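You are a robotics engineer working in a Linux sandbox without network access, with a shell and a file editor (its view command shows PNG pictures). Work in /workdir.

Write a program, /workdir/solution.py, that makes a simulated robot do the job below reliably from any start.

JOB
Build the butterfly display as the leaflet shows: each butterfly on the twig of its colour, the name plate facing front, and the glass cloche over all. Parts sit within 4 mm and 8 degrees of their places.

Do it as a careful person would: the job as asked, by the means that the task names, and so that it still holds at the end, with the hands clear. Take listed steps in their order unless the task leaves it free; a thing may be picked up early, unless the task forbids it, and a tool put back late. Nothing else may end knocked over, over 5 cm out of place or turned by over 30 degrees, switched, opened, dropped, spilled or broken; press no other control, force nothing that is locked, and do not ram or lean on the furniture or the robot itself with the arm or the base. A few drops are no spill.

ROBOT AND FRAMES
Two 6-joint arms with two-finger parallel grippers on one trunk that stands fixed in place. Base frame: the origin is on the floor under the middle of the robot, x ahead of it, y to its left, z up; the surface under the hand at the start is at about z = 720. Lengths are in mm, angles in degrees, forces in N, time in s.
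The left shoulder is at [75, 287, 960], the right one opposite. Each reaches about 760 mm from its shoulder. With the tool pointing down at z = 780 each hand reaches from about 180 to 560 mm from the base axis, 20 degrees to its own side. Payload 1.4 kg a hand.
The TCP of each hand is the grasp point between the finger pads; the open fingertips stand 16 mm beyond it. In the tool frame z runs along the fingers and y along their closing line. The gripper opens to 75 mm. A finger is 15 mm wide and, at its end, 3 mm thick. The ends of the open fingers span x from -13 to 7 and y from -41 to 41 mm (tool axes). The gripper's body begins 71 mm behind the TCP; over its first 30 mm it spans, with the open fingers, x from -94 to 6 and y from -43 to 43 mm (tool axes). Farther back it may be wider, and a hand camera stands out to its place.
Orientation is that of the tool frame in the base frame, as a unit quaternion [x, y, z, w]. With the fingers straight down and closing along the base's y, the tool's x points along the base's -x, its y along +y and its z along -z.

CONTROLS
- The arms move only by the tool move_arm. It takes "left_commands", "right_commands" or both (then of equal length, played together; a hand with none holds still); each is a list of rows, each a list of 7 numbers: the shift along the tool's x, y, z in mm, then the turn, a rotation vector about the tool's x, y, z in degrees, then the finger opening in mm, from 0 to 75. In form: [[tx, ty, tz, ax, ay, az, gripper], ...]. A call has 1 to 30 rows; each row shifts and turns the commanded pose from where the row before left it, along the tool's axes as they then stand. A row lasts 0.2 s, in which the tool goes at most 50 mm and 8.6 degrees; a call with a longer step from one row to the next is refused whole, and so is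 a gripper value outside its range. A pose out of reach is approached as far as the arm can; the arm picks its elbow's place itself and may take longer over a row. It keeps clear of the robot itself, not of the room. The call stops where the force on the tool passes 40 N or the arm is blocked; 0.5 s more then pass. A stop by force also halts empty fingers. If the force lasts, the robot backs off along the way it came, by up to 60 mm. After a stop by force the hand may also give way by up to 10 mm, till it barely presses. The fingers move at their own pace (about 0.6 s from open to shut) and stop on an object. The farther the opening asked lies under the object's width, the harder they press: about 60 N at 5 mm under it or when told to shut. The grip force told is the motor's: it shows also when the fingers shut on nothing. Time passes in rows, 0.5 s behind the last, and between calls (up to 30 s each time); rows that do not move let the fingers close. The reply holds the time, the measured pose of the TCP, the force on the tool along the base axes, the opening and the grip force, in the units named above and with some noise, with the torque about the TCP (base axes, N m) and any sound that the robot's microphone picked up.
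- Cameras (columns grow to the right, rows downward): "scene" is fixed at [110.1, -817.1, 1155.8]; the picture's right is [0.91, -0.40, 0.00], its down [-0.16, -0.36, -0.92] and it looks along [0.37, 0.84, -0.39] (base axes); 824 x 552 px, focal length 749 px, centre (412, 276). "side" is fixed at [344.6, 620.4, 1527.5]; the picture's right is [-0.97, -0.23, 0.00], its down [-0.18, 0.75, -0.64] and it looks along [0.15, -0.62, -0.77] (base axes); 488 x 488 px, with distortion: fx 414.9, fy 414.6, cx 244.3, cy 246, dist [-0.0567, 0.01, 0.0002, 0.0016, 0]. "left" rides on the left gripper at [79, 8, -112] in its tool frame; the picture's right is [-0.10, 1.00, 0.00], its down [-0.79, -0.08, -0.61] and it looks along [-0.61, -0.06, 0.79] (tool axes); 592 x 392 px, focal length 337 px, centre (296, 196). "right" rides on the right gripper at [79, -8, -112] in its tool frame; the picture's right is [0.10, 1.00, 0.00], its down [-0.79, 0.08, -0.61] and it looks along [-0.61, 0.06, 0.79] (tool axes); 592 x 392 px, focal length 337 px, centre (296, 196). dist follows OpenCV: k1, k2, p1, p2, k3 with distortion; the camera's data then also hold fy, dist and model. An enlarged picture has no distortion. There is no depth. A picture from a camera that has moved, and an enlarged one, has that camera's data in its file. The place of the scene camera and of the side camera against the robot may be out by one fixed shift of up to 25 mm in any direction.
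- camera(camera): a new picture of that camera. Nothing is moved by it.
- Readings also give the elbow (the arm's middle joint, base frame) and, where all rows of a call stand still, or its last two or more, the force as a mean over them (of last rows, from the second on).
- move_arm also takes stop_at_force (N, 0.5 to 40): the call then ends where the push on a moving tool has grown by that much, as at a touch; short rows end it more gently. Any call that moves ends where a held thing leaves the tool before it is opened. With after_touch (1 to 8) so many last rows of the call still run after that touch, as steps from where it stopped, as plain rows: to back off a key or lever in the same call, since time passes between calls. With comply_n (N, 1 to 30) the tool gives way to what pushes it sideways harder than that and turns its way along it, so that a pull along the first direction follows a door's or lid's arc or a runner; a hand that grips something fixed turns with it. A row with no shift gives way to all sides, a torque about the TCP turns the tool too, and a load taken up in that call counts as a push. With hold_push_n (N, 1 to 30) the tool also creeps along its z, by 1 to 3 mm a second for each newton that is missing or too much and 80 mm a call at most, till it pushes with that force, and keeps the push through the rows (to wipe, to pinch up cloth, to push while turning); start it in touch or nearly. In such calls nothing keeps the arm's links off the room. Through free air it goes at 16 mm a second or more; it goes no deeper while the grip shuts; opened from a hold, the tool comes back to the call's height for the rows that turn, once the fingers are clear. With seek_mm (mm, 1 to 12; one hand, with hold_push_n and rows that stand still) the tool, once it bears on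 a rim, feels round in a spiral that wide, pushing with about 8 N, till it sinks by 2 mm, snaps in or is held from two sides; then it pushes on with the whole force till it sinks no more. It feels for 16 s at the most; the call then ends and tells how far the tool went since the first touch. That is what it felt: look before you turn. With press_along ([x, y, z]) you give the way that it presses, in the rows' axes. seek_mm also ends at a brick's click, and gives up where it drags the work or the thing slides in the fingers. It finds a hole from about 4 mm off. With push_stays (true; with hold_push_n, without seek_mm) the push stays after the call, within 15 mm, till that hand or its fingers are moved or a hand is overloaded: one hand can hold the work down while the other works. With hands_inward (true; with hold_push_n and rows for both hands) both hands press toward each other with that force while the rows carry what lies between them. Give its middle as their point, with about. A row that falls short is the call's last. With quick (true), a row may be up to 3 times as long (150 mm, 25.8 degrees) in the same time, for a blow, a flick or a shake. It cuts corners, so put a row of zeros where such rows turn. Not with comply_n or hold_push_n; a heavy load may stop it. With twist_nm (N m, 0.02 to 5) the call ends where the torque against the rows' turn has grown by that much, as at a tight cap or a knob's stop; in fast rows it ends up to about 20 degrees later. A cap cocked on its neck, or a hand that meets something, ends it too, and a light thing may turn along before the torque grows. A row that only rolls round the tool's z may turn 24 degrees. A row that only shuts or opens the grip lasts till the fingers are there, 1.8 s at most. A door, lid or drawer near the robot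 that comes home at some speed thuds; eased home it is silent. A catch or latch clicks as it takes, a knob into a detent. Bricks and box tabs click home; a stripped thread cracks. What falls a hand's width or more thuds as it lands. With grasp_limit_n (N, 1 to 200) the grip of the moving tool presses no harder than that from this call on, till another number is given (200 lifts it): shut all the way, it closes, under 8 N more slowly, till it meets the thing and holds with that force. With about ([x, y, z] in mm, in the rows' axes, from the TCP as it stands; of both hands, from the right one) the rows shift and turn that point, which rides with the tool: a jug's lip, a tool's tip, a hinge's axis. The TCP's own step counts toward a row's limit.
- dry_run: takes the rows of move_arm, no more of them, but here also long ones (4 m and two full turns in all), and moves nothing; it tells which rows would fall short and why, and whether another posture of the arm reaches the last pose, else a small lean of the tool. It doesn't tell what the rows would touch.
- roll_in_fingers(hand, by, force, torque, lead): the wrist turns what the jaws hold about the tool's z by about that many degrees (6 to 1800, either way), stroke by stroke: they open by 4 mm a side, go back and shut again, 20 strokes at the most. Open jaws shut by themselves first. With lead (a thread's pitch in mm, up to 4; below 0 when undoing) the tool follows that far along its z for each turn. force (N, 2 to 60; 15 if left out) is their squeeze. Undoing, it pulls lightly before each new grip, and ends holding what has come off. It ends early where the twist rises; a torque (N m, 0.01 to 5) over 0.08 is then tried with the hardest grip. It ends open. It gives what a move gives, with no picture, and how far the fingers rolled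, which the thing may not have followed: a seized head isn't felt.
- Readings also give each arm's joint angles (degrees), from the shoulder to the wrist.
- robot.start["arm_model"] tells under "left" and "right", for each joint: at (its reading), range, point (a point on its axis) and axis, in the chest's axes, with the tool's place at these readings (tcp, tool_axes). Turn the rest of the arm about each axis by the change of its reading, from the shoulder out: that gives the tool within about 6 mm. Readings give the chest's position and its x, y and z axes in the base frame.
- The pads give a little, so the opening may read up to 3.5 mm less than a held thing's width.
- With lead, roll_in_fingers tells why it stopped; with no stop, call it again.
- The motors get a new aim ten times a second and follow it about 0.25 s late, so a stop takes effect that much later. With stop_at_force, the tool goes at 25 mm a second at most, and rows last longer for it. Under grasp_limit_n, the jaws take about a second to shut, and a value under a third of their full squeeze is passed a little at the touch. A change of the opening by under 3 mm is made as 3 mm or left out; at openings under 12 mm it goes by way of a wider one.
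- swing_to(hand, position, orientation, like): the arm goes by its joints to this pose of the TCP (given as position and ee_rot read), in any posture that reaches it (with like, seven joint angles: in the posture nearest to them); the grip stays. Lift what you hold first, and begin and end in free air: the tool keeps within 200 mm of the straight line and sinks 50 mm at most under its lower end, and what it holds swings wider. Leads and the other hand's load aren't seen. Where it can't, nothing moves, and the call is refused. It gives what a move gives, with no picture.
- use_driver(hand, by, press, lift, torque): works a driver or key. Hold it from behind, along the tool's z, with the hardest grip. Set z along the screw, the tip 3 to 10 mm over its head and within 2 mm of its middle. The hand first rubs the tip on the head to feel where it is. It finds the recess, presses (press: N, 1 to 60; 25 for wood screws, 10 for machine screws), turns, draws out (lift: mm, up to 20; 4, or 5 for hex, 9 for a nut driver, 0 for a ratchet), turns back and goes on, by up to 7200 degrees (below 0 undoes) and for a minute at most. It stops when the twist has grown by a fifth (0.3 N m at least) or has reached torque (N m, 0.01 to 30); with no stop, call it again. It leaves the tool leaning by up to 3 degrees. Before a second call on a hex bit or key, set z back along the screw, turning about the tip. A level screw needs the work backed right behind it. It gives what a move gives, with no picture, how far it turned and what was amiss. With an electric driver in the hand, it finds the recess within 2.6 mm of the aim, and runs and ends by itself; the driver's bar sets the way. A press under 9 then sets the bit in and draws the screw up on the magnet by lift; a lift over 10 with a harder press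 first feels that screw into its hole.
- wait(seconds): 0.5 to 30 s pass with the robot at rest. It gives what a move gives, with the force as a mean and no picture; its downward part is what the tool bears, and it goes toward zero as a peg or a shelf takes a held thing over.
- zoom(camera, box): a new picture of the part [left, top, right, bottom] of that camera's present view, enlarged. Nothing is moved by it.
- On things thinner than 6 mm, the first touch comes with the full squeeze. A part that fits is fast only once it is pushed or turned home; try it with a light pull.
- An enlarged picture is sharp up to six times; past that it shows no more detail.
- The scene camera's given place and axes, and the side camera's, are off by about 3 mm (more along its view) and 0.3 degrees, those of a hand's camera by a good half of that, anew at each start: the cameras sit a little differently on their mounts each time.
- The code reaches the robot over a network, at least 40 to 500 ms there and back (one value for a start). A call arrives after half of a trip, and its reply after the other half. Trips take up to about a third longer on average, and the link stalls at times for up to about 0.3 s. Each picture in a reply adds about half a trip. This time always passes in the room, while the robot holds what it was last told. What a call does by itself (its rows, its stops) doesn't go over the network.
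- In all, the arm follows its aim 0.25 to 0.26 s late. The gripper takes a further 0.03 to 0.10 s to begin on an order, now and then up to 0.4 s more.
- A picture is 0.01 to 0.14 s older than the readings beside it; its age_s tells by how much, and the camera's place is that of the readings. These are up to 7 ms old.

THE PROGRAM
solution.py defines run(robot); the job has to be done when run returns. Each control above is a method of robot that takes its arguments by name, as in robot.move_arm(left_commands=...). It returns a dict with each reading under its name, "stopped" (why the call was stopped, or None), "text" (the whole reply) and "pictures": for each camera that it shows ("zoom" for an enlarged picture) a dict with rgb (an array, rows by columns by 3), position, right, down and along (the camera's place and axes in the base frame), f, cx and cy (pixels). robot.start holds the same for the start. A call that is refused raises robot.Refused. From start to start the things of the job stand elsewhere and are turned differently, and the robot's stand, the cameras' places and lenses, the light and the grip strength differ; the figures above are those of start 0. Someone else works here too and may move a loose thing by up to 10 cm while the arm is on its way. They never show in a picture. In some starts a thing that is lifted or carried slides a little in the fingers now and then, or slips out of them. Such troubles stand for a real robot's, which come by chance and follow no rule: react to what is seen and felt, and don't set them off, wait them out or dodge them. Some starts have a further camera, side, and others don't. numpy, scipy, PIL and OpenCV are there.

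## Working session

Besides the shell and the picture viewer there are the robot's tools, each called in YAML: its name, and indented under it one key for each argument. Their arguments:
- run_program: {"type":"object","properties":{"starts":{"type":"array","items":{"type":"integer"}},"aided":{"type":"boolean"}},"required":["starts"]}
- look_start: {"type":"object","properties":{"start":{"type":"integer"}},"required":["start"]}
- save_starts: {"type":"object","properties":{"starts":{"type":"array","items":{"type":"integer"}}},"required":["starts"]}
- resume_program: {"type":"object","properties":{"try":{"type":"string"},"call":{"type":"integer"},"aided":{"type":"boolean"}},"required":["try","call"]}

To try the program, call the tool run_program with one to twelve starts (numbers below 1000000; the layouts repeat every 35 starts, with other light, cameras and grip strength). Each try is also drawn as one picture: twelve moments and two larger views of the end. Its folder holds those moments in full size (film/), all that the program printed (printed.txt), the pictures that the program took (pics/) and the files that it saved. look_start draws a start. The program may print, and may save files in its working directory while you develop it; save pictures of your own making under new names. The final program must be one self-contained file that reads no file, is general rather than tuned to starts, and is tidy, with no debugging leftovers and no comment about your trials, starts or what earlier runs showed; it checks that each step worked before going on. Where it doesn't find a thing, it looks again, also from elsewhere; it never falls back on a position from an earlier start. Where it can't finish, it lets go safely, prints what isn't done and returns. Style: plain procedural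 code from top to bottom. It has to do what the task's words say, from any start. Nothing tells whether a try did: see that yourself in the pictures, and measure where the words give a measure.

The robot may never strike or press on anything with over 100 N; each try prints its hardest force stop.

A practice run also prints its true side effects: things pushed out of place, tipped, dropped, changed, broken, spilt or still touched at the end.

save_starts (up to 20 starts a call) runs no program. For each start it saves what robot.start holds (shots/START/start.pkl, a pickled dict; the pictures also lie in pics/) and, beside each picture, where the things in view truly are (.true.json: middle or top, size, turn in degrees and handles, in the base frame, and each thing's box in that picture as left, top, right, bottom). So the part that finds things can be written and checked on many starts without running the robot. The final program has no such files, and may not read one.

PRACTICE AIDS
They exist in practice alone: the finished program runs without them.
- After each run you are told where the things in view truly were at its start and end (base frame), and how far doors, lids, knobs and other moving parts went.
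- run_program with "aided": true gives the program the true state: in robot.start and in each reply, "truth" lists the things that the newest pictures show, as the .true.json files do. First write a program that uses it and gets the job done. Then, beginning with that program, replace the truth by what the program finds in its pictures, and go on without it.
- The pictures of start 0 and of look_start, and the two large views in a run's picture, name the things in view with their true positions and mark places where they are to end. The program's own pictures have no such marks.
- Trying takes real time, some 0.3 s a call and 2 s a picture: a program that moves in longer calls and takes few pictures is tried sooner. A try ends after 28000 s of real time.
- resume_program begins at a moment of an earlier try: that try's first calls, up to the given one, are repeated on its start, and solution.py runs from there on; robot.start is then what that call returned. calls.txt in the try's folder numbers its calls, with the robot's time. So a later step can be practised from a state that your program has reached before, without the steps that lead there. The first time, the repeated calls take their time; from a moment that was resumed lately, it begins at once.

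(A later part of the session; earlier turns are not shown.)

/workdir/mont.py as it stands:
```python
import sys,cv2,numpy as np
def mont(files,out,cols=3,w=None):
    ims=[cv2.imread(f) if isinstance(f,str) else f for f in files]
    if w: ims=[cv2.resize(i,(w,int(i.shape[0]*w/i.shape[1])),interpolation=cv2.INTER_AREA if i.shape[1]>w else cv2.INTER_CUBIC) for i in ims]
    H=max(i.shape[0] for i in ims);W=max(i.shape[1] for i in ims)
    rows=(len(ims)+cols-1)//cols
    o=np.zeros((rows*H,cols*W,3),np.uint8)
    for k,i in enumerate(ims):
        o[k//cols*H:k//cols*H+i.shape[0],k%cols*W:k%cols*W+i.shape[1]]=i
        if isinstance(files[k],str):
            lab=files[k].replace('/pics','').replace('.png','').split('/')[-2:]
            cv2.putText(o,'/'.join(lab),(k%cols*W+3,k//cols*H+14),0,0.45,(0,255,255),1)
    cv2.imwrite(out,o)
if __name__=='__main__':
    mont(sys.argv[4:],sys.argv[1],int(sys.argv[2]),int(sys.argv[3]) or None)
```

```bash
cd /workdir && cat src/e_looking.py src/f_finding.py
```

```text
# ----------------------------------------------------------------- looking

def photograph(cell, arm, point, radius):
    """A picture by this hand's camera, enlarged to a ball round a point."""
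    local = apply(inv(tool_of(arm) @ arm["camera"]), point)
    half = np.clip(radius * arm["f"] / max(local[2], 1) / arm["size"][1], 1 / 12, 0.5) * arm["size"]
    middle = np.clip(arm["centre"] + arm["f"] * local[:2] / max(local[2], 1), half, arm["size"] - half)
    reply = cell["robot"].zoom(camera=arm["hand"], box=[*map(float, middle - half), *map(float, middle + half)])
    shot = reply["pictures"]["zoom"]
    joints = joints_for(arm["hand"], camera_of(shot) @ inv(arm["lens"]))
    tool, other = true_tool(arm, joints), other_arm(cell, arm)
    blockers = [(piece, tool @ place) for piece, place in hand_pieces(arm["width"])[:8]]
    blockers += arm_pieces(other, other["joints"], other["width"])
    picture = picture_from(shot, tool @ arm["camera"], arm["balance"], blockers)
    return dict(picture, joints=joints, play=arm["play"])


def standing_pieces(cell, without=()):
    """The pieces of all things at rest that can hide something."""
    return [piece for name, pose in cell["poses"].items() if name not in without
            for piece in placed_pieces(name, pose)]


def viewpoints(arm, point, distances, pitches):
    """Reachable joint angles that show a point beyond the fingertips, with the camera's places."""
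    yaw, pitch, distance = (grid.ravel() for grid in
                            np.meshgrid(np.arange(-120, 121, 12.0), pitches, distances))
    tools = pointing(yaw, pitch)
    cameras = tools @ arm["camera"]
    eyes = point - distance[:, None] * (cameras[:, :3, :3] @ unit(np.array([0, -0.3, 1])))
    tools[:, :3, 3] = eyes - cameras[:, :3, 3]
    joints = rough_joints(arm, tools)
    reachable = joint_room(joints) > 4
    return joints[reachable], eyes[reachable]


def go_to_best(cell, arm, joints, costs, gap=25):
    """Travels to the cheapest of these postures that is clear; gives its index."""
    other = other_arm(cell, arm)
    cloud = obstacles(cell, arm, other_at=other["joints"] if other["holds"] else REST)
    clear = (index for index in np.argsort(costs) if clearance(carried_pieces(arm, joints[index]), cloud, gap) >= gap)
    for index in itertools.islice(clear, 8):
        if try_travel(cell, arm, joints[index]):
            return index
    raise Trouble("the %s hand finds no place to look from" % arm["hand"])


def look_at(cell, arm, point, radius, count, distances, side=np.zeros(3)):
    """Pictures of a ball round a point, from directions that differ well and lie toward a side."""
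    pictures, other = [], other_arm(cell, arm)
    if norm(tool_of(other)[:2, 3] - point[:2]) < 300:
        stand_back(cell, other)
    joints, eyes = viewpoints(arm, point, distances, (-8, 4, 14, 24, 34))
    blind = hidden(point, eyes, [(piece, pose) for piece, pose in standing_pieces(cell)
                                 if depth_in(piece, apply(inv(pose), [point]))[0] < -3])
    for _ in range(count):
        costs = (np.abs(joints - arm["joints"]).max(axis=1) / 8 + norm(eyes - point) / 12 + 25 * blind
                 - 70 * np.minimum(unit(eyes - point) @ side, 0.6))
        for picture in pictures:
            apart = np.degrees(np.arccos(np.clip(unit(eyes - point) @ unit(picture["pose"][:3, 3] - point), -1, 1)))
            costs += np.maximum(40 - apart, 0) ** 2 / 20
        go_to_best(cell, arm, joints, costs)
        pictures.append(photograph(cell, arm, point, radius))
    return pictures


def blobs(picture, colour, least):
    """Rays to the patches of a colour, largest first, with their areas in square radians."""
    mask = (likeness(picture, colour, 1) > 0.5).astype(np.uint8)
    _, _, stats, middles = cv2.connectedComponentsWithStats(mask)
    areas = stats[1:, cv2.CC_STAT_AREA] / picture["f"] ** 2
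    order = [index for index in np.argsort(-areas) if areas[index] > least]
    return rays(picture, middles[1:][order]), areas[order]


def sight_base(picture, guess, doubt):
    """The base's pose in one picture, with the weights of its six values; None if unsure."""
    for _ in range(3):
        body = dict(name="base", pose=search([picture], "base", [guess], doubt, [])[0], doubt=(20, 10))
        fit_edges([picture], [body], reaches=(5, 4, 3, 2))
        turns = body["pose"] @ spin(2, np.arange(0, 360, 1.5))
        body["pose"] = turns[colour_scores([picture], [SPOTS["base"]], turns, 2).argmax()]
        _, matrix = fit_edges([picture], [body], reaches=(4, 3, 2.5, 1.5, 1, 0.7), slack=(0.4, 0.04))
        if body["support"] > 0.72:
            return body["pose"], np.linalg.cholesky(inv(inv(matrix)[:6, :6])).T
    return None


def find_base(cell):
    """Looks over the table for the moss and makes the base's frame the table frame."""
    for point, hand in itertools.product(((490, -50, 0), (430, 100, 0), (520, -200, 0)), HANDS[::-1]):
        arm, point = cell["arms"][hand], np.array(point, float)
        joints, eyes = viewpoints(arm, point, (360, 390), (4, 16))
        travel(cell, arm, joints[np.abs(joints - REST).max(axis=1).argmin()])
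        picture = photograph(cell, arm, point, 190)
        eye = picture["pose"][:3, 3]
        for ray in blobs(picture, "moss", 0.01)[0][:3]:
            middle = eye - ray * eye[2] / ray[2]
            sighting = sight_base(photograph(cell, arm, middle, 100), shift(middle), (12, 2))
            if sighting:
                base = shift(sighting[0][:2, 3].tolist() + [0]) @ spin(2, heading(sighting[0][:, 0]))
                for each in cell["arms"].values():
                    each["mount"] = inv(base) @ each["mount"]
                cell["poses"].update(base=np.eye(4), tray=np.eye(4))
                return
        travel(cell, arm, REST)
    raise Trouble("the base was not found")


def calibrate(cell, arm):
    """Fits the arm's mounting, joint offsets and camera to pictures of the base."""
    start, values, sightings, used, greens = dict(arm), np.zeros(18), [], [], []
    doubts, middle = np.repeat([25, 2, 1.5, 1.5, 1.5, 0.2], 3), SHAPES["base"]["middle"]
    shoulder = shift(SHOULDER[arm["hand"]])

    def tuned(values):
        return dict(mount=start["mount"] @ shoulder @ twist(values[:6]) @ inv(shoulder),
                    offsets=values[6:12], camera=arm["lens"] @ twist(values[12:]))

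    def residuals(values):
        joints, play, seen, weights = map(np.array, zip(*sightings))
        trial = dict(arm, play=play, **tuned(values))
        bases = true_tool(trial, joints) @ trial["camera"] @ seen
        errors = np.c_[bases[:, :3, :3] @ middle + bases[:, :3, 3] - middle, turn_of(bases)]
        return np.r_[(weights @ errors[..., None]).ravel(), values / doubts]

    while len(sightings) < 10:
        if len(used) > 18:
            raise Trouble("the %s camera does not see the base well" % arm["hand"])
        early = len(sightings) < 2
        joints, eyes = viewpoints(arm, np.zeros(3), (330, 400) if early else (250, 320, 400), (-8, 4, 16, 28, 38))
        tips = true_tool(arm, joints)[:, 2, 3]
        costs = np.abs(joints - arm["joints"]).max(axis=1) / 8 + 1000 * (tips < (150 if early else 100))
        if used:
            costs -= np.min([norm((joints - each) * (2, 1, 1, 1, 1, 0.5)) for each in used], axis=0)
        used.append(joints[go_to_best(cell, arm, joints, costs, 50 if early else 25)])
        picture = photograph(cell, arm, np.zeros(3), 130 if early else 95)
        sighting = sight_base(picture, np.eye(4), (15, 2) if len(sightings) < 3 else (5, 1))
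        if sighting:
            sightings.append((picture["joints"], picture["play"], inv(picture["pose"]) @ sighting[0], sighting[1]))
            values = least_squares(residuals, values, 4, 2.5)
            arm.update(tuned(values))
            moss = project(picture, apply(sighting[0], ring(55, 0)))
            greens.append(np.median(sample(picture["rgb"], moss[None])[0], axis=0))
    arm["balance"] = MOSS_RGB / np.median(greens, axis=0)


# ----------------------------------------------------------------- finding

BUTTERFLIES = [colour + " butterfly" for colour in (*LOWER_SLEEVES, *UPPER_SLEEVES)]
KEY_COLOURS = {"lower branch": ("green", "blue", "orange"), "upper branch": ("purple", "teal", "pink"),
               "toadstool": ("red",), "snail": ("shell",), "fir cone": ("brown",), "name plate": ("gold",),
               **{name: (name.split()[0], "brown") for name in BUTTERFLIES}}
LEFT_PLACES = [(60, 180), (-130, 190), (-140, 380), (-40, 480)]
RIGHT_PLACES = [(-110, -30), (0, -170), (-50, -330)]
ALL_PLACES = [(x, y) for x in (-150, 50) for y in range(-400, 501, 180)]
LIKELY, SURE = 0.38, 0.55
STANDING = (3, 3, 1, 0.1, 0.1, 0.1)
FRONT = np.array([-1.0, 0.0, 0.0])
HOLDERS = {"name plate": shift([(-140, 0, -31)]),
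           **dict.fromkeys(BUTTERFLIES, shift([(x, y + step, -31.4) for x, y in RACKS for step in (-75, 0, 75)]))}
ATTITUDES = frame(Rotation.random(900, 0).as_matrix())
UPRIGHTS = spin(2, np.arange(0, 360, 10.0))
STABLE_TILTS = {"fir cone": (0, 90), "snail": (0, 90), "toadstool": (0, 76, 156)}


def attitudes_of(name):
    """Sets of attitudes in which a part may lie."""
    if name in STABLE_TILTS:
        return [UPRIGHTS @ spin(1, tilt) for tilt in STABLE_TILTS[name]]
    return [UPRIGHTS, ATTITUDES]


def plausibility(name, pose):
    """Below 1 for a pose in which a part would not rest by itself."""
    unsteady = min(abs(tilt_of(pose) - tilt) for tilt in STABLE_TILTS.get(name, [tilt_of(pose)]))
    return np.interp(unsteady, (15, 35), (1, 0.75))


def middle_of(name, pose):
    return apply(pose, SHAPES[name]["middle"])


def in_sight(picture, points, blockers=()):
    seen = inside(picture, project(picture, points))
    seen[seen] = ~hidden(picture["pose"][:3, 3], points[seen], [*picture["blockers"], *blockers])
    return seen


def height_over_floor(name, poses):
    corners = SHAPES[name]["hull"]["corners"] @ np.swapaxes(poses[..., :3, :3], -1, -2) + poses[..., None, :3, 3]
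    return (corners[..., 2] - floor_under(corners)).min(axis=-1)


def glimpses(pictures, colour, size, known):
    """Points at which patches of a colour, about size mm across, line up in the pictures."""
    heights, lines = np.arange(-42, 150, 2.0), []
    alike = [(pose @ piece["middle"])[:3] for name, place in known.items()
             for piece, pose in placed_pieces(name, place) if piece["colour"] == colour]
    for picture in pictures:
        eye = picture["pose"][:3, 3]
        for ray, area in zip(*blobs(picture, colour, (0.3 * size / eye[2]) ** 2)):
            explained = any(norm(np.cross(point - eye, ray)) < 7 for point in alike)
            if ray[2] < -0.3 and area < (2 * size / eye[2]) ** 2 and not explained:
                lines.append(eye + np.outer((heights - eye[2]) / ray[2], ray))
    if not lines:
        return []
    points = np.concatenate(lines[:300])
    agreed, count = np.zeros(len(points)), np.full(len(points), 1.0)
    for picture in pictures:
        pixels, seen = project(picture, points)[None], in_sight(picture, points)
        blur = int(0.25 * size * picture["f"] / picture["pose"][2, 3])
        near, wide = (sample(likeness(picture, colour, each), pixels)[0] for each in (blur, 6 * blur + 3))
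        agreed, count = agreed + seen * (near - wide), count + seen
    scores = (agreed / count * (np.abs(points[:, 0] + 10) < 280) * (np.abs(points[:, 1]) < 650)
              * ((points[:, 2] < 45) | (norm(points[:, :2]) < 110)))
    chosen = []
    for index in np.argsort(-scores)[:1500]:
        point = points[index]
        if scores[index] > 0.1 and len(chosen) < 6 and all(norm(point - each) > size for each in chosen):
            if all(norm(apply(pose, SHAPES[name]["cloud"]) - point).min() > 6
                   for name, pose in known.items() if name != "tray"):
                chosen.append(point)
    return chosen


def rating_of(pictures, body, blockers):
    """From 0 to 1, how well the pictures bear out a fitted body's outline and each of its colours."""
    spot_sets = [spots_in_sight(picture, body["name"], body["pose"], blockers) for picture in pictures]
    tallies = colour_tallies(pictures, spot_sets, body["pose"][None], 0.5)
    shares = [(max(agreed[0], 0) + 3) / (seen[0] + 5) for colour, (agreed, seen) in tallies.items()
              if colour not in FAINT] or [0.6]
    return np.sqrt(np.exp(np.mean(np.log(shares))) * body["support"])


def match(cell, pictures, name, pose, doubt, host=None):
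    """Fits a part near a pose to the pictures, and with it the thing that it goes on.

    Gives the part's pose and a rating from 0 to 1.
    """
    blockers, fits = standing_pieces(cell, [name]), []
    for start in (pose, search(pictures, name, [pose], doubt, blockers)[0]):
        bodies = [dict(name=name, pose=start, doubt=doubt)]
        if host:
            bodies.append(dict(name=host, pose=cell["poses"][host], doubt=(1, 0.3 if host == "base" else 1.5)))
        cameras, _ = fit_edges(pictures, bodies, standing_pieces(cell, [name, host]), slack=(0.9, 0.15))
        views = [dict(picture, pose=camera) for picture, camera in zip(pictures, cameras)]
        fits.append((rating_of(views, bodies[0], blockers) * plausibility(name, bodies[0]["pose"]), bodies))
    rating, bodies = max(fits, key=lambda fit: fit[0])
    if host and bodies[1]["support"] > 0.3:
        cell["poses"][host] = bodies[1]["pose"]
    return bodies[0]["pose"], rating


def follow_leads(cell, pictures, name, leads):
    """The poses that (point, seed poses) leads come to, with their ratings, best first."""
    found = []
    for point, seeds in leads:
        views = [picture for picture in pictures if in_sight(picture, point[None])[0]]
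        views = sorted(views, key=lambda view: norm(view["pose"][:3, 3] - point))[:4]
        heights = height_over_floor(name, seeds)
        seeds = seeds[(heights > -8) & ((heights < 20) | (norm(point[:2]) < 110))]
        if len(seeds) and views:
            doubt = (2, 8) if len(seeds) > 1 else (1, 2)
            found.append((*search(views, name, seeds, doubt, rounds=5, count=160), views))
    found = sorted(found, key=lambda guess: -guess[1])[:5]
    return sorted((match(cell, views, name, pose, (2, 6)) for pose, _, views in found), key=lambda guess: -guess[1])


def guesses(cell, pictures, name):
    """Poses that a part may have anywhere in these pictures, with their ratings, best first."""
    if name == "cloche":
        return [cloche_guess(cell, pictures)]
    found = follow_leads(cell, pictures, name, [(middle_of(name, pose), pose[None]) for pose in HOLDERS.get(name, ())])
    known = {other: pose for other, pose in cell["poses"].items() if other not in (name, "cloche")}
    for colour in KEY_COLOURS[name]:
        if found and found[0][1] > 0.68:
            break
        corners = np.concatenate([piece["corners"] for piece in SHAPES[name]["pieces"] if piece["colour"] == colour])
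        key, size = (corners.min(axis=0) + corners.max(axis=0)) / 2, min(np.ptp(corners, axis=0).max(), 25)
        leads = [(point, shift(point) @ turns @ shift(-key))
                 for point in glimpses(pictures, colour, size, known) for turns in attitudes_of(name)]
        found = sorted(found + follow_leads(cell, pictures, name, leads), key=lambda guess: -guess[1])
    return found


def cloche_guess(cell, pictures):
    """The pose of the cloche upright on the tray, found by its rim, and its rating."""
    places = shift(sheet((-150, 100, TRAY), (330, 0, 0), (0, 430, 0), 4))
    scores = colour_scores(pictures, [SPOTS["cloche"]] * len(pictures), places, 3)
    pose, _ = search(pictures, "cloche", places[np.argsort(-scores)[:25]], (2, 2, 0.5, 0, 0, 0))
    return match(cell, pictures, "cloche", pose, STANDING)


def nearer_arm(cell, point):
    return min(cell["arms"].values(), key=lambda arm: norm(apply(arm["mount"], SHOULDER[arm["hand"]]) - point))


def survey(cell, places, count, side=np.zeros(3)):
    """Wide pictures of these places on the table."""
    pictures = []
    for place in places:
        point = np.r_[place, -20.0]
        pictures += look_at(cell, nearer_arm(cell, point), point, 150, count, (340, 400), side)
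    return pictures


def take_stock(cell):
    """Looks over the tray and notes where each part lies, or seems to."""
    pictures = survey(cell, LEFT_PLACES, 2)
    pose, rating = cloche_guess(cell, pictures)
    if rating > SURE - 0.1:
        cell["poses"]["cloche"] = pose
    pictures += survey(cell, RIGHT_PLACES, 2, FRONT)
    for name in sorted(KEY_COLOURS, key=lambda name: name in RINGS):
        for pose, rating in guesses(cell, pictures, name)[:1]:
            if rating > LIKELY:
                cell["poses"][name] = pose


def inspect(cell, name, pose):
    """Looks closely at a place where a part should be; tells whether it is there."""
    point = middle_of(name, pose)
    arm, side = nearer_arm(cell, point), pose[:3, :3] @ FRONT * (name in HOLDERS)
    if name == "cloche":
        pictures = look_at(cell, arm, pose[:3, 3], 105, 3, (300, 350, 400))
    else:
        pictures = look_at(cell, arm, point, SHAPES[name]["radius"] + 25, 2, (200, 250, 320),
                           -side if side[2] < -0.4 else side)
    host = SEATS[name][0]
    near = host in cell["poses"] and norm(seat_of(cell, name)[:3, 3] - pose[:3, 3]) < 15
    found = match(cell, pictures, name, pose, STANDING if name == "cloche" else (2, 5), host if near else None)
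    if found[1] < 0.7 and not (near and found[1] > SURE):
        found = max([found] + guesses(cell, pictures, name), key=lambda guess: guess[1])
    sure = found[1] > SURE - 0.1 * (name == "cloche")
    if sure:
        cell["poses"][name] = found[0]
    return sure


def locate(cell, name):
    """Makes sure where a part lies: where it was last seen, else round there, else anywhere."""
    if name in cell["poses"]:
        last = cell["poses"].pop(name)
        cell["hints"][name] = middle_of(name, last)[:2]
        if inspect(cell, name, last):
            return
    hint = cell["hints"].get(name, (-40, -250 if name in HOLDERS else 300))
    for place in [hint] + sorted(ALL_PLACES, key=lambda place: norm(np.subtract(place, hint))):
        for pose, rating in guesses(cell, survey(cell, [place], 3), name)[:2]:
            if rating > LIKELY and inspect(cell, name, pose):
                return
    raise Trouble("it was not found")
```

```bash
cd /workdir && cat src/g_planning.py src/z_main.py
```

```text
# ---------------------------------------------------------------- planning

def grips_for(*holds):
    """Ways to hold a part, from (point, width, fingertips' reach past it, cost, headings, pitches)."""
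    rows = np.array([(*point, width, bite, cost + abs(pitch) / 15, yaw, pitch)
                     for point, width, bite, cost, headings, pitches in holds
                     for yaw in headings for pitch in pitches], float)
    width, bite, cost, yaw, pitch = rows[:, 3:].T
    return dict(tools=shift(rows[:, :3]) @ pointing(yaw, pitch) @ shift(np.outer(bite - 16, UP)),
                widths=width, costs=cost)


def sleeve_holds(sleeves):
    return [((*polar(radius, angle), top - 5), 12.2, 3, 6 * (radius > 0), range(0, 360, 15), range(-135, 136, 15))
            for radius, angle, top in sleeves.values()]


AROUND, LEANS, FINE_LEANS = range(0, 360, 10), range(-130, 131, 10), range(-130, 131, 5)
GRIPS = {
    "fir cone": grips_for(((0, 0, 23), 20.6, 5, 0, AROUND, LEANS)),
    "toadstool": grips_for(((0, 0, 33), 25, 5, 0, AROUND, LEANS),
                           ((0, 0, 17), 12.5, 3, 0, AROUND, [*range(-170, -89, 10), *range(90, 181, 10)])),
    "snail": grips_for(((0, 0, 20), 20, 4, 0, AROUND, LEANS)),
    "name plate": grips_for(((0, 0, 22), 5, 5, 0, (90, -90), FINE_LEANS),
                            ((0, 0, 20), 56, -1, 8, (0, 180), FINE_LEANS),
                            ((0, 0, 20), 56, -4, 9, (0, 180), FINE_LEANS)),
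    "lower branch": grips_for(((0, 0, 52), 27, 8, 0, AROUND, LEANS), *sleeve_holds(LOWER_SLEEVES)),
    "upper branch": grips_for(((0, 0, 47), 19, 5, 2, AROUND, LEANS), *sleeve_holds(UPPER_SLEEVES)),
    "cloche": grips_for(((0, 0, 202), 26, 7, 0, AROUND, range(-90, 91, 5))),
    **dict.fromkeys(BUTTERFLIES, grips_for(*[
        ((0, 0, height), 12, bite, cost + extra, headings, FINE_LEANS)
        for height, bite, cost in ((17, 2, 0), (18.5, 2, 1), (18, 0, 2))
        for headings, extra in (((90, -90), 0), ((79, 101, -79, -101), 1.5), ((0, 12, -12, 180, 168, -168), 6))])),
}
# what each part sits on, where on that, and how deep it goes in
SEATS = {
    **{name: ("base", shift(*at, -8), 8) for name, at in RINGS.items()},
    "name plate": ("base", shift(SLOT_X, 0, -8), 8),
    "lower branch": ("base", shift(TRUNK_X, 0, -13.3), 13.3),
    "upper branch": ("lower branch", shift(0, 0, 50.2), 13.8),
    **{colour + " butterfly": (host, shift(*polar(radius, angle), top - 12), 12)
       for host, sleeves in (("lower branch", LOWER_SLEEVES), ("upper branch", UPPER_SLEEVES))
       for colour, (radius, angle, top) in sleeves.items()},
    "cloche": ("base", shift(0, 0, -12), 12),
}
ROUND = (*RINGS, "cloche")
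LYING_TILT = {"lower branch": 35, "upper branch": 0, "fir cone": 90, "snail": 90, "toadstool": 76}
# the holders on the tray that take each part, and the steps in degrees in which it fits them
SOCKETS = {"name plate": (HOLDERS["name plate"], 180),
           **dict.fromkeys(STANDS, (shift([(*at, -32) for at in STANDS.values()]), 90)),
           **{name: (HOLDERS[name], 20) for name in BUTTERFLIES}}
HAND_CORNERS = np.concatenate([apply(place, piece["corners"]) for piece, place in hand_pieces(30)])
BACK_OFF, LIFT, CLOCHE_LIFT, SPARE_OPENING = 45.0, 35.0, 200.0, 14.0
TIGHTEST, NEVER = -2.5, -999.0


def seat_of(cell, name):
    host, place, _ = SEATS[name]
    return cell["poses"][host] @ place


def holder_of(cell, name):
    return next((arm for arm in cell["arms"].values() if arm["holds"] == name), None)


def reach_merits(cell, name, pose, tools):
    """For each hand and grip, 0 or less: how far the joints stay from their limits at this pose."""
    tools = pose @ tools
    above = np.flatnonzero((tools[:, 2, :3] @ HAND_CORNERS.T).min(axis=1) + tools[:, 2, 3] > TABLE)
    lift = shift(0, 0, CLOCHE_LIFT if name == "cloche" else LIFT)
    stages = np.array([tools[above], tools[above] @ shift(0, 0, -BACK_OFF), lift @ tools[above]])
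    merits = np.full((2, len(tools)), NEVER)
    for side, hand in enumerate(HANDS):
        room = joint_room(rough_joints(cell["arms"][hand], stages)).min(axis=0)
        merits[side, above] = np.where(room > 1, np.minimum(room, 12) - 12, NEVER)
    return merits


def fits_hand(name, tool, width):
    """Whether the shut hand touches a part only with its pads."""
    own = apply(inv(tool), SHAPES[name]["cloud"])
    return all(depth_in(piece, own - place[:3, 3]).max() < -0.1 for piece, place in hand_pieces(width + 2))


def gap_at(arm, tool, width, cloud):
    """The least gap round the shut hand at a pose, and round the open hand on its way there."""
    gap = 6.0
    for back, spare in ((0, 0), (0, SPARE_OPENING), (BACK_OFF / 3, SPARE_OPENING), (BACK_OFF, SPARE_OPENING)):
        if gap > TIGHTEST:
            pieces = arm_pieces(arm, motor_joints(arm, tool @ shift(0, 0, -back)), width + spare)
            gap = min(gap, clearance(pieces if spare else pieces[:8], cloud, 6))
    return gap


def rocked(pose, yaws, tilts, yaw_cost):
    """A butterfly's pose turned on its pin and tipped toward the robot, each with its cost."""
    return [(shift(pose[:3, 3]) @ shift(0, 0, 10) @ spin(1, -tilt) @ shift(0, 0, -10) @ frame(pose[:3, :3])
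             @ spin(2, yaw), yaw_cost * abs(yaw) + 1.5 * tilt) for yaw in yaws for tilt in tilts]


def starts_for(name, pose):
    """The poses that the grip may be aimed at, each with its cost."""
    return rocked(pose, (0,), (0, 4), 0) if name in BUTTERFLIES and tilt_of(pose) < 15 else [(pose, 0)]


def ends_for(name, seat):
    """The poses in which a part may go into its seat, each with its cost."""
    if name in BUTTERFLIES:
        return rocked(seat, (0, -3, 3), (0, 2), 1.2)
    return [(pose, 0) for pose in (seat @ UPRIGHTS if name in ROUND else [seat])]


def free_spots(cloud, radius):
    """Up to eight points of the tray, well apart, with more than this radius free round them."""
    spots, found = sheet((-150, -420, 0), (270, 0, 0), (0, 840, 0), 15), []
    free = cKDTree(cloud[:2, (cloud[2] < 100) & (cloud[2] > TRAY + 1)].T).query(spots[:, :2])[0]
    while len(found) < 8 and free.max() > radius:
        found.append(spots[free.argmax()])
        free[norm(spots - found[-1]) < 90] = 0
    return found


def stopovers(cell, name, pose, cloud):
    """Where a part can be set down to be gripped anew: free holders and free places on the tray."""
    others = np.array([middle_of(other, place)[:2] for other, place in cell["poses"].items() if other != name])
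    holders, step = SOCKETS.get(name, ((), 360))
    found = [place @ spin(2, yaw) for place in holders if norm(others - place[:2, 3]).min() > 40
             for yaw in range(0, 360, step)]
    attitudes = [frame(pose[:3, :3])] if name not in HOLDERS or tilt_of(pose) > 45 else []
    attitudes += [spin(1, LYING_TILT[name])] if name in LYING_TILT else []
    for spot in free_spots(cloud, SHAPES[name]["radius"] + 3):
        for attitude, yaw in itertools.product(attitudes, range(0, 360, 20)):
            placed = shift(spot) @ spin(2, yaw) @ attitude @ shift(-SHAPES[name]["middle"])
            found.append(shift(0, 0, -height_over_floor(name, placed)) @ placed)
    return [(pose, 0) for pose in found]


def best_chain(merits, stages):
    """The best (from pose, to pose, grip) moves through stages of poses, with their merit."""
    totals, choices = np.zeros(len(stages[0])), []
    for here, there in zip(stages, stages[1:]):
        held = totals[:, None] + merits[here]
        placed = held.max(axis=0) + merits[there]
        grips, totals = placed.argmax(axis=1), placed.max(axis=1)
        choices.append((here, there, held[:, grips].argmax(axis=0), grips))
    index, chain = totals.argmax(), []
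    for here, there, origins, grips in choices[::-1]:
        chain.insert(0, (here[origins[index]], there[index], grips[index]))
        index = origins[index]
    return totals.max(), chain


def plan(cell, name, regrip=False):
    """The next move of a part: into its seat, or to a stopover if no one grip will do."""
    cloud, holder = obstacles(cell, cell["arms"]["left"], [name]), holder_of(cell, name)
    tools, widths, costs = (GRIPS[name][key] for key in ("tools", "widths", "costs"))
    if holder:
        tools, widths, costs = np.r_[[inv(holder["held"])], tools], np.r_[holder["width"], widths], np.r_[0, costs]
    now = held_pose(holder) if holder else cell["poses"][name]
    poses, merits, checked = [], np.zeros((0, 2 * len(tools)), np.float32), set()

    def add(options):
        nonlocal merits
        poses.extend(pose for pose, _ in options)
        rows = [(reach_merits(cell, name, pose, tools) - cost - costs / 2).ravel() for pose, cost in options]
        merits = np.vstack([merits, *rows], dtype=np.float32)
        return np.arange(len(poses) - len(options), len(poses))

    def check(row, column):
        side, grip = divmod(column, len(tools))
        checked.add((row, column))
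        if not (holder and grip == 0) and not fits_hand(name, tools[grip], widths[grip]):
            merits[:, [grip, grip + len(tools)]] = NEVER
            return False
        gap = gap_at(cell["arms"][HANDS[side]], poses[row] @ tools[grip], widths[grip], cloud)
        merits[row, column] += 1 - 0.4 * (6 - gap) ** 2 + 8 * min(gap, 0) if gap > TIGHTEST else NEVER
        return gap > TIGHTEST

    def solve(stages):
        for effort in range(2500):
            merit, chain = best_chain(merits, stages)
            fresh = [(row, grip) for *rows, grip in chain for row in rows if (row, grip) not in checked]
            if merit < NEVER / 2 or not fresh:
                return merit - 20 * len(chain), chain
            if all(check(row, grip) for row, grip in fresh):
                for row, grip in fresh:
                    merits[row, grip] += effort / 100
        return NEVER, []

    starts, ends = add(starts_for(name, now)), add(ends_for(name, seat_of(cell, name)))
    if holder:
        column = HANDS.index(holder["hand"]) * len(tools)
        merits[:, len(tools) - column] = merits[starts] = NEVER
        merits[0, column] = 0
        checked.add((0, column))
    merit, chain = (NEVER, []) if regrip else solve([starts, ends])
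    if merit < -55 and not (merit > NEVER / 2 and (holder or name in HOLDERS)):
        stops = add(stopovers(cell, name, now, cloud))
        if holder:
            merits[stops, len(tools) - column] = NEVER
        for count in (1, 2):
            if len(stops) and merit < -55 - 45 * (count - 1):
                merit, chain = max((merit, chain), solve([starts] + [stops] * count + [ends]))
        if holder and len(stops) and merit < NEVER / 2:
            merit, chain = solve([starts, stops])
    if merit < NEVER / 2:
        raise Trouble("no grip reaches both the part and its seat")
    start, end, column = chain[0]
    side, grip = divmod(column, len(tools))
    return dict(hand=HANDS[side], tool=tools[grip], width=widths[grip], start=poses[start], end=poses[end],
                final=end in ends, merit=merit)


# --------------------------------------------------------------------- job

STEPS = (("fir cone", "snail", "toadstool", "name plate"),
         ("lower branch",),
         ("blue butterfly", "white butterfly", "green butterfly", "orange butterfly"),
         ("upper branch",),
         ("pink butterfly", "yellow butterfly", "purple butterfly", "teal butterfly", "red butterfly"),
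         ("cloche",))
TRIES = 12


def prepare(cell):
    """Finds the base, learns each arm's errors from it and looks where the parts are."""
    for arm in cell["arms"].values():
        follow(cell, arm, [arm["joints"], REST])
    find_base(cell)
    for hand in HANDS[::-1]:
        calibrate(cell, cell["arms"][hand])
        stand_back(cell, cell["arms"][hand])
    take_stock(cell)


def review(cell):
    """Looks over the display from both sides; parts that are not seen seated are no longer done."""
    pictures = []
    for arm in cell["arms"].values():
        pictures += look_at(cell, arm, np.array([0.0, 0.0, 55.0]), 110, 2, (280, 340, 400))
    cell["done"] = [name for name in cell["done"] if seen_seated(cell, pictures, name)]


def complete(cell, names, tries):
    """Works on these parts until all are seated; a stubborn one waits while the others go in."""
    while any(name not in cell["done"] for name in names):
        name = min((name for name in names if name not in cell["done"]), key=lambda name: tries[name] // 4)
        if tries[name] >= TRIES:
            raise Trouble("the %s would not go into its place" % name)
        tries[name] += 1
        try:
            if install(cell, name):
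                cell["done"].append(name)
        except Trouble as trouble:
            print("%s: %s" % (name, trouble))
            if holder_of(cell, name):
                raise


def run(robot):
    cell = dict(robot=robot, poses={}, hints={}, done=[],
                arms={hand: new_arm(robot.start, hand) for hand in HANDS})
    tries, due = dict.fromkeys(SEATS, 0), []
    try:
        prepare(cell)
        for step in STEPS:
            due += step
            complete(cell, due, tries)
            if len(step) > 1:
                review(cell)
                complete(cell, due, tries)
    except Trouble as trouble:
        print("Stopped: %s." % trouble)
    for arm in cell["arms"].values():
        stand_back(cell, arm)
    missing = [name for step in STEPS for name in step if name not in cell["done"]]
    print("Not done: %s." % ", ".join(missing) if missing else "The display is complete.")
```

```bash
cd /workdir && cat src/h_handling.py; cat lg.sh sh.py devlib.py ed_.py
```

```text
# ---------------------------------------------------------------- handling

HOVER, SQUEEZE, CLOCHE_MASS = 12.0, 40, 0.35


def check_hold(cell, arm):
    """Notices when the fingers have lost their part, and notes where that was."""
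    if arm["holds"] and not max(arm["gripped"] - 5, 1.5) < arm["width"] < arm["gripped"] + 5:
        cell["hints"][arm["holds"]] = tool_of(arm)[:2, 3]
        arm.update(holds=None, load=0.0)
        raise Trouble("it is not in the fingers")


def back_off(cell, arm):
    """Opens the fingers a little and draws the hand back along them."""
    set_fingers(cell, arm, min(max(arm["width"], arm["gripped"]) + SPARE_OPENING - 2, OPEN))
    tool = tool_of(arm)
    for back, speed in ((14, 0.15), (BACK_OFF, 0.4)):
        nudge(cell, arm, tool @ shift(0, 0, -back), speed=speed)


def lift(cell, arm, height):
    """Raises the held part straight up, slowly at first."""
    tool = tool_of(arm)
    for step, speed in ((16, 0.15), *((each, 0.3) for each in np.linspace(0, height, int(height / 45) + 2)[1:])):
        nudge(cell, arm, shift(0, 0, step) @ tool, speed=speed)
        check_hold(cell, arm)


def take(cell, name, move):
    """Grips a part as planned, with last looks on the way, and lifts it."""
    arm, pose = cell["arms"][move["hand"]], cell["poses"][name]
    aim = inv(pose) @ move["start"]
    grip = aim @ move["tool"]
    arm.update(opening=min(move["width"] + SPARE_OPENING, OPEN), gripped=move["width"])
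    travel(cell, arm, motor_joints(arm, pose @ grip @ shift(0, 0, -BACK_OFF)))
    for back in (BACK_OFF, 20):
        settle(cell, arm, pose @ grip @ shift(0, 0, -back), 2.5)
        if name == "cloche":
            photograph(cell, arm, apply(pose, (0, 0, 195)), 40)
            continue
        picture = photograph(cell, arm, middle_of(name, pose), SHAPES[name]["radius"] + 8)
        pose, rating = match(cell, [picture], name, pose, (1.5, 2))
        if rating < 0.3:
            raise Trouble("it is no longer where it was")
    cell["poses"][name] = pose
    settle(cell, arm, pose @ grip @ shift(0, 0, -7), 1.5, 2)
    settle(cell, arm, pose @ grip, 1.0)
    held = inv(tool_of(arm)) @ pose @ aim
    set_fingers(cell, arm, 0.0, grasp_limit_n=SQUEEZE)
    if not max(move["width"] - 4.5, 1.5) < arm["width"] < move["width"] + 4:
        back_off(cell, arm)
        raise Trouble("the fingers did not shut on it")
    arm.update(holds=name, held=held, gripped=arm["width"], load=CLOCHE_MASS * (name == "cloche"))
    cell["poses"].pop(name)
    lift(cell, arm, CLOCHE_LIFT if name == "cloche" else LIFT)


def watch(cell, arm, points, distances):
    """Brings the other hand's camera to where it sees these points from the side."""
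    watcher, middle = other_arm(cell, arm), points.mean(axis=0)
    joints, eyes = viewpoints(watcher, middle, distances, (0, 12, 24, 34, 44, 54))
    blockers = standing_pieces(cell) + arm_pieces(arm, arm["joints"], arm["width"])
    blockers += placed_pieces(arm["holds"], held_pose(arm))
    blind = np.mean([hidden(point, eyes, blockers) for point in points], axis=0)
    own = unit((tool_of(arm) @ arm["camera"])[:3, 3] - middle)
    steep = unit(eyes - middle)[:, 2] * (-25 if arm["load"] else 10)
    costs = (60 * blind + 25 * (unit(eyes - middle) @ own) ** 2 + norm(eyes - middle) / 25 + steep
             + np.abs(joints - watcher["joints"]).max(axis=1) / 15)
    go_to_best(cell, watcher, joints, costs, 35)


def pictures_of(cell, name, point):
    """Pictures of a part by both hands' cameras from where they are."""
    return [photograph(cell, arm, point, SHAPES[name]["radius"] + 25) for arm in cell["arms"].values()]


def measure(cell, arm, host, place):
    """Sees how the part sits in the fingers and where its host is; gives the change in mm and degrees."""
    name, before = arm["holds"], held_pose(arm)
    point = (middle_of(name, before) + (cell["poses"][host] @ place)[:3, 3]) / 2
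    pictures = pictures_of(cell, name, point if name != "cloche" else before[:3, 3] / 2)
    doubt = (2, 2, 2, 4, 4, 0.2 if name in BUTTERFLIES else 4) if name != "cloche" else (3, 1.5)
    pose, rating = match(cell, pictures, name, before, doubt, host)
    if rating < 0.3:
        raise Trouble("it does not sit in the fingers as expected")
    arm["held"] = inv(tool_of(arm)) @ pose
    change = inv(before) @ pose
    return norm(change[:3, 3]), tilt_of(change)


def over(cell, arm, host, place, height):
    """The tool's pose that has the held part at a height over a place on a host."""
    return shift(0, 0, height) @ cell["poses"][host] @ place @ inv(arm["held"])


def line_up(cell, arm, host, place, entry):
    """Brings the held part just over a place on a host, as both cameras see it."""
    travel(cell, arm, motor_joints(arm, over(cell, arm, host, place, entry + HOVER + 8)))
    settle(cell, arm, over(cell, arm, host, place, entry + HOVER), 2.5, 2)
    watch(cell, arm, np.r_[apply(cell["poses"][host] @ place, ring(4, entry + 1, sides=5)),
                           apply(held_pose(arm), [(0, 0, -1), (0, 0, -5)])], (230, 280, 340, 420))
    for index in range(5):
        distance, angle = measure(cell, arm, host, place)
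        if angle > 10:
            raise Trouble("it has turned in the fingers")
        if index and distance < 1 and angle < 1.5:
            break
        settle(cell, arm, over(cell, arm, host, place, entry + 5), 1.2, 4)


def sink(cell, arm, goal, entry):
    """Feels for the hole with the held part and lowers it in; tells whether it went down."""
    def offset():
        return held_pose(arm)[:3, 3] - goal[:3, 3]

    def aim(height, share=1.0, aside=(0, 0)):
        nudge(cell, arm, shift(*aside, height) @ goal @ inv(arm["held"]), share, 0.1)
        check_hold(cell, arm)

    for _ in range(4):
        for index in range(10):
            if norm(offset()[:2]) < 0.45 + 0.07 * index and entry - 0.5 < offset()[2] < entry + 4:
                break
            aim(entry + 2, 0.75)
        for share in (1.0, 0.8, 0.6):
            if offset()[2] > entry - 2.8:
                aim(entry - 4.5, share)
        if offset()[2] < entry - 2.8:
            for _ in range(3):
                if offset()[2] > 0.8:
                    aim(0, aside=offset()[:2] / 2)
            return offset()[2] < 2
        aim(entry + 4)
    return False


def lower_cloche(cell, arm, place):
    """Lowers the cloche over the display by steps, each after a look at its rim."""
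    travel(cell, arm, motor_joints(arm, over(cell, arm, "base", place, CLOCHE_LIFT - 12)))
    for height in (CLOCHE_LIFT - 15, 160, 130, 104, 76, 48, 24):
        settle(cell, arm, over(cell, arm, "base", place, height), 1.5, 4)
        watch(cell, arm, apply(held_pose(arm), ring(82, 0, sides=12)) * (1, 1, 0.7), (340, 400, 460))
        for _ in range(3):
            distance, _ = measure(cell, arm, "base", place)
            if distance < 1.5:
                break
            settle(cell, arm, over(cell, arm, "base", place, height), 1.5, 4)
        check_hold(cell, arm)
    for height in (14, 5, 0, -1.5):
        settle(cell, arm, over(cell, arm, "base", place, height), 1.2, 2)


def let_go(cell, arm):
    cell["poses"][arm["holds"]] = held_pose(arm)
    arm.update(holds=None, load=0.0)
    back_off(cell, arm)


def put(cell, arm, move):
    """Takes the held part to the end of a planned move and lets go of it there."""
    name = arm["holds"]
    host, entry = (SEATS[name][0], SEATS[name][2]) if move["final"] else ("tray", 0)
    place = inv(cell["poses"][host]) @ move["end"]
    if not move["final"] and tilt_of(place) < 1 and height_over_floor(name, place) > 2:
        entry = SEATS[name][2]
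    if name == "cloche" and move["final"]:
        lower_cloche(cell, arm, place)
    else:
        line_up(cell, arm, host, place, entry)
        if not entry:
            settle(cell, arm, over(cell, arm, host, place, -0.5), 1, 3)
        elif not sink(cell, arm, cell["poses"][host] @ place, entry):
            raise Trouble("it does not go in")
    let_go(cell, arm)


def set_down(cell, arm):
    """Lays the held part on a free place of the tray as it is held, and lets go."""
    name, cloud = arm["holds"], obstacles(cell, arm)
    for spot in free_spots(cloud, 0):
        for yaw, pitch in itertools.product((0, 40, -40), (0, 20, 35)):
            tool = shift(spot) @ pointing(yaw, pitch)
            tool = shift(0, 0, max(-height_over_floor(name, tool @ arm["held"]), TRAY + 22)) @ tool
            if joint_room(rough_joints(arm, tool)) > 3 and gap_at(arm, tool, arm["width"], cloud) > 3:
                if try_travel(cell, arm, motor_joints(arm, shift(0, 0, 25) @ tool)):
                    settle(cell, arm, tool, 1.5, 3)
                    return let_go(cell, arm)
    raise Trouble("there is no place to set it down")


def is_seated(cell, name):
    error = inv(seat_of(cell, name)) @ cell["poses"][name]
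    askew = tilt_of(error) / 2 if name in ROUND else max(tilt_of(error) / 1.3, abs(turn_of(error)[2]))
    return norm(error[:3, 3]) < (3.5 if name == "cloche" else 2.5) and askew < 5


def seen_seated(cell, pictures, name):
    """Whether these pictures show a part in its seat."""
    pose, rating = match(cell, pictures, name, cell["poses"][name], (1.5, 3), SEATS[name][0])
    if rating > 0.4:
        cell["poses"][name] = pose
    return rating > 0.4 and is_seated(cell, name)


def install(cell, name):
    """Moves a part once, into its seat or toward it; tells whether it is then seen seated."""
    locate(cell, name)
    if is_seated(cell, name):
        return True
    move = plan(cell, name)
    arm = cell["arms"][move["hand"]]
    try:
        take(cell, name, move)
    except Trouble:
        check_hold(cell, arm)
        if not arm["holds"]:
            raise
    for attempt in range(6):
        try:
            move = plan(cell, name, regrip=attempt > 3) if attempt else move
            put(cell, arm, move)
            return move["final"] and seen_seated(cell, pictures_of(cell, name, middle_of(name, move["end"])), name)
        except Trouble as trouble:
            check_hold(cell, arm)
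            if not arm["holds"]:
                raise
            print("%s: %s; trying again" % (name, trouble))
            if norm(held_pose(arm)[:3, 3] - move["end"][:3, 3]) < 25:
                lift(cell, arm, 25)
    set_down(cell, arm)
    return False
# lg.sh RUN START FROMPATTERN
sed -n "/${3:-calibrate}/,\$p" runs/$(printf %03d $1)_start$2/log.txt | grep -v "^  \|^Trace" | sed 's/np.float64//g; s/array//g; s/  */ /g; s/\([0-9]\.[0-9][0-9]\)[0-9]*/\1/g; s/\[ /[/g; s/ \]/]/g; s/ butterfly//g; s/ ([0-9.]*s)$//' | cut -c1-${W:-190}
# sh.py RUN START items...   item = #fit  or picture number
import sys
from devlib import *
r=(int(sys.argv[1]),int(sys.argv[2])); L=pickle.load(open(rundir(r)+'/log.pkl','rb')); out=[]; W=int(os.environ.get('W',592)); COLS=int(os.environ.get('C',3))
for it in sys.argv[3:]:
    if it[0]=='f':
        call,ns,bodies,cams=L['fits'][int(it[1:])]
        for n,cam in zip(ns,cams):
            p=pic(r,n); I=draw(p,bodies,(),1,cam) if not os.environ.get('RAW') else draw(p,[]); out.append((I,f'{it} p{n} {p["hand"]}'))
    else: p=pic(r,int(it)); out.append((draw(p,[]),f'p{it} {p["hand"]}'))
ims=[]
for I,t in out:
    I=cv2.resize(I,(W,W*392//592),interpolation=cv2.INTER_AREA if W<592 else cv2.INTER_CUBIC); cv2.putText(I,t,(4,14),0,.5,(0,255,255),1); ims.append(I)
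while len(ims)%COLS: ims.append(ims[0]*0)
cv2.imwrite('/workdir/v/a.png',np.vstack([np.hstack(ims[i:i+COLS]) for i in range(0,len(ims),COLS)]))
# development helpers on top of the production modules
import glob,pickle,time,sys,os
sys.path.insert(0,'/workdir')
for f in sorted(glob.glob('/workdir/src/*.py')): exec(compile(open(f).read(),f,'exec'))
from mont import mont
np.set_printoptions(precision=2,suppress=True,linewidth=170)
def draw(picture,bodies,blockers=(),scale=1,cam=None,crop=None):
    p=dict(picture); p['pose']=picture['pose'] if cam is None else cam
    I=np.clip(p['rgb'][:,:,::-1]**.75*255,0,255).astype('u1'); I=cv2.resize(I,None,fx=scale,fy=scale,interpolation=cv2.INTER_CUBIC)
    for b in bodies:
        oth=[x for o in bodies if o is not b for x in placed_pieces(o['name'],o['pose'])]
        X=outline(p,b['name'],b['pose'],oth+list(blockers))[0]
        for u in (project(p,apply(b['pose'],X))+.5)*scale-.5: cv2.circle(I,tuple((u*4).astype(int)),4,(255,255,0),-1,cv2.LINE_AA,2)
    return I
def old(run):
    import meas
    out={}
    for n,p in meas.loadc(run).items():
        if p['cam'] not in HANDS: continue
        w=p['last'][p['cam']+'_width']
        out[n]=lambda p=p,w=w:picture_from(dict(p,rgb=meas.img(p)),p['T'],np.ones(3),[(a,p['tool'][p['cam']]@b) for a,b in hand_pieces(w)[:8]])
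    return out
def show(pose): return np.r_[pose[:3,3],turn_of(pose)]
_ALL=[*FINGERS[-1],*FINGERS[1],*PALM,*ARM_PIECES.values()]
def rundir(r): return glob.glob(f'/workdir/runs/{r:03d}_*')[0] if isinstance(r,int) else f'/workdir/runs/{r[0]:03d}_start{r[1]}'
def numbers(r): return sorted(int(f[-8:-4]) for f in glob.glob(rundir(r)+'/p0*.pkl'))
def meta(r,n): return pickle.load(open(f'{rundir(r)}/p{n:04d}.pkl','rb'))
def pic(r,n,balance=None):
    m=meta(r,n); rgb=cv2.imread(f'{rundir(r)}/p{n:04d}.png')[:,:,::-1]
    p=picture_from(dict(m['shot'],rgb=rgb),m['pose'],m['arms'][m['hand']]['balance'] if balance is None else balance,[(_ALL[i],b) for i,b in m['blockers']]); p.update(n=n,hand=m['hand']); return p
def sub(f,a,b,n=1):
    f='/workdir/'+f if not f.startswith('/') else f
    s=open(f).read(); assert s.count(a)>=1,(f,a); open(f,'w').write(s.replace(a,b) if n==0 else s.replace(a,b,n))
A,B,C,D,E_,F,G,H,Z=['src/'+x+'.py' for x in 'a_geometry b_shapes c_vision d_motion e_looking f_finding g_planning h_handling z_main'.split()]
def func(f,name,text):
    import re
    f='/workdir/'+f; s=open(f).read(); a=s.index('def '+name+'('); m=re.search(r'\n\n\n(?=\S)',s[a:]); b=a+m.start() if m else len(s.rstrip('\n'))
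    open(f,'w').write(s[:a]+text.strip('\n')+s[b:])
```

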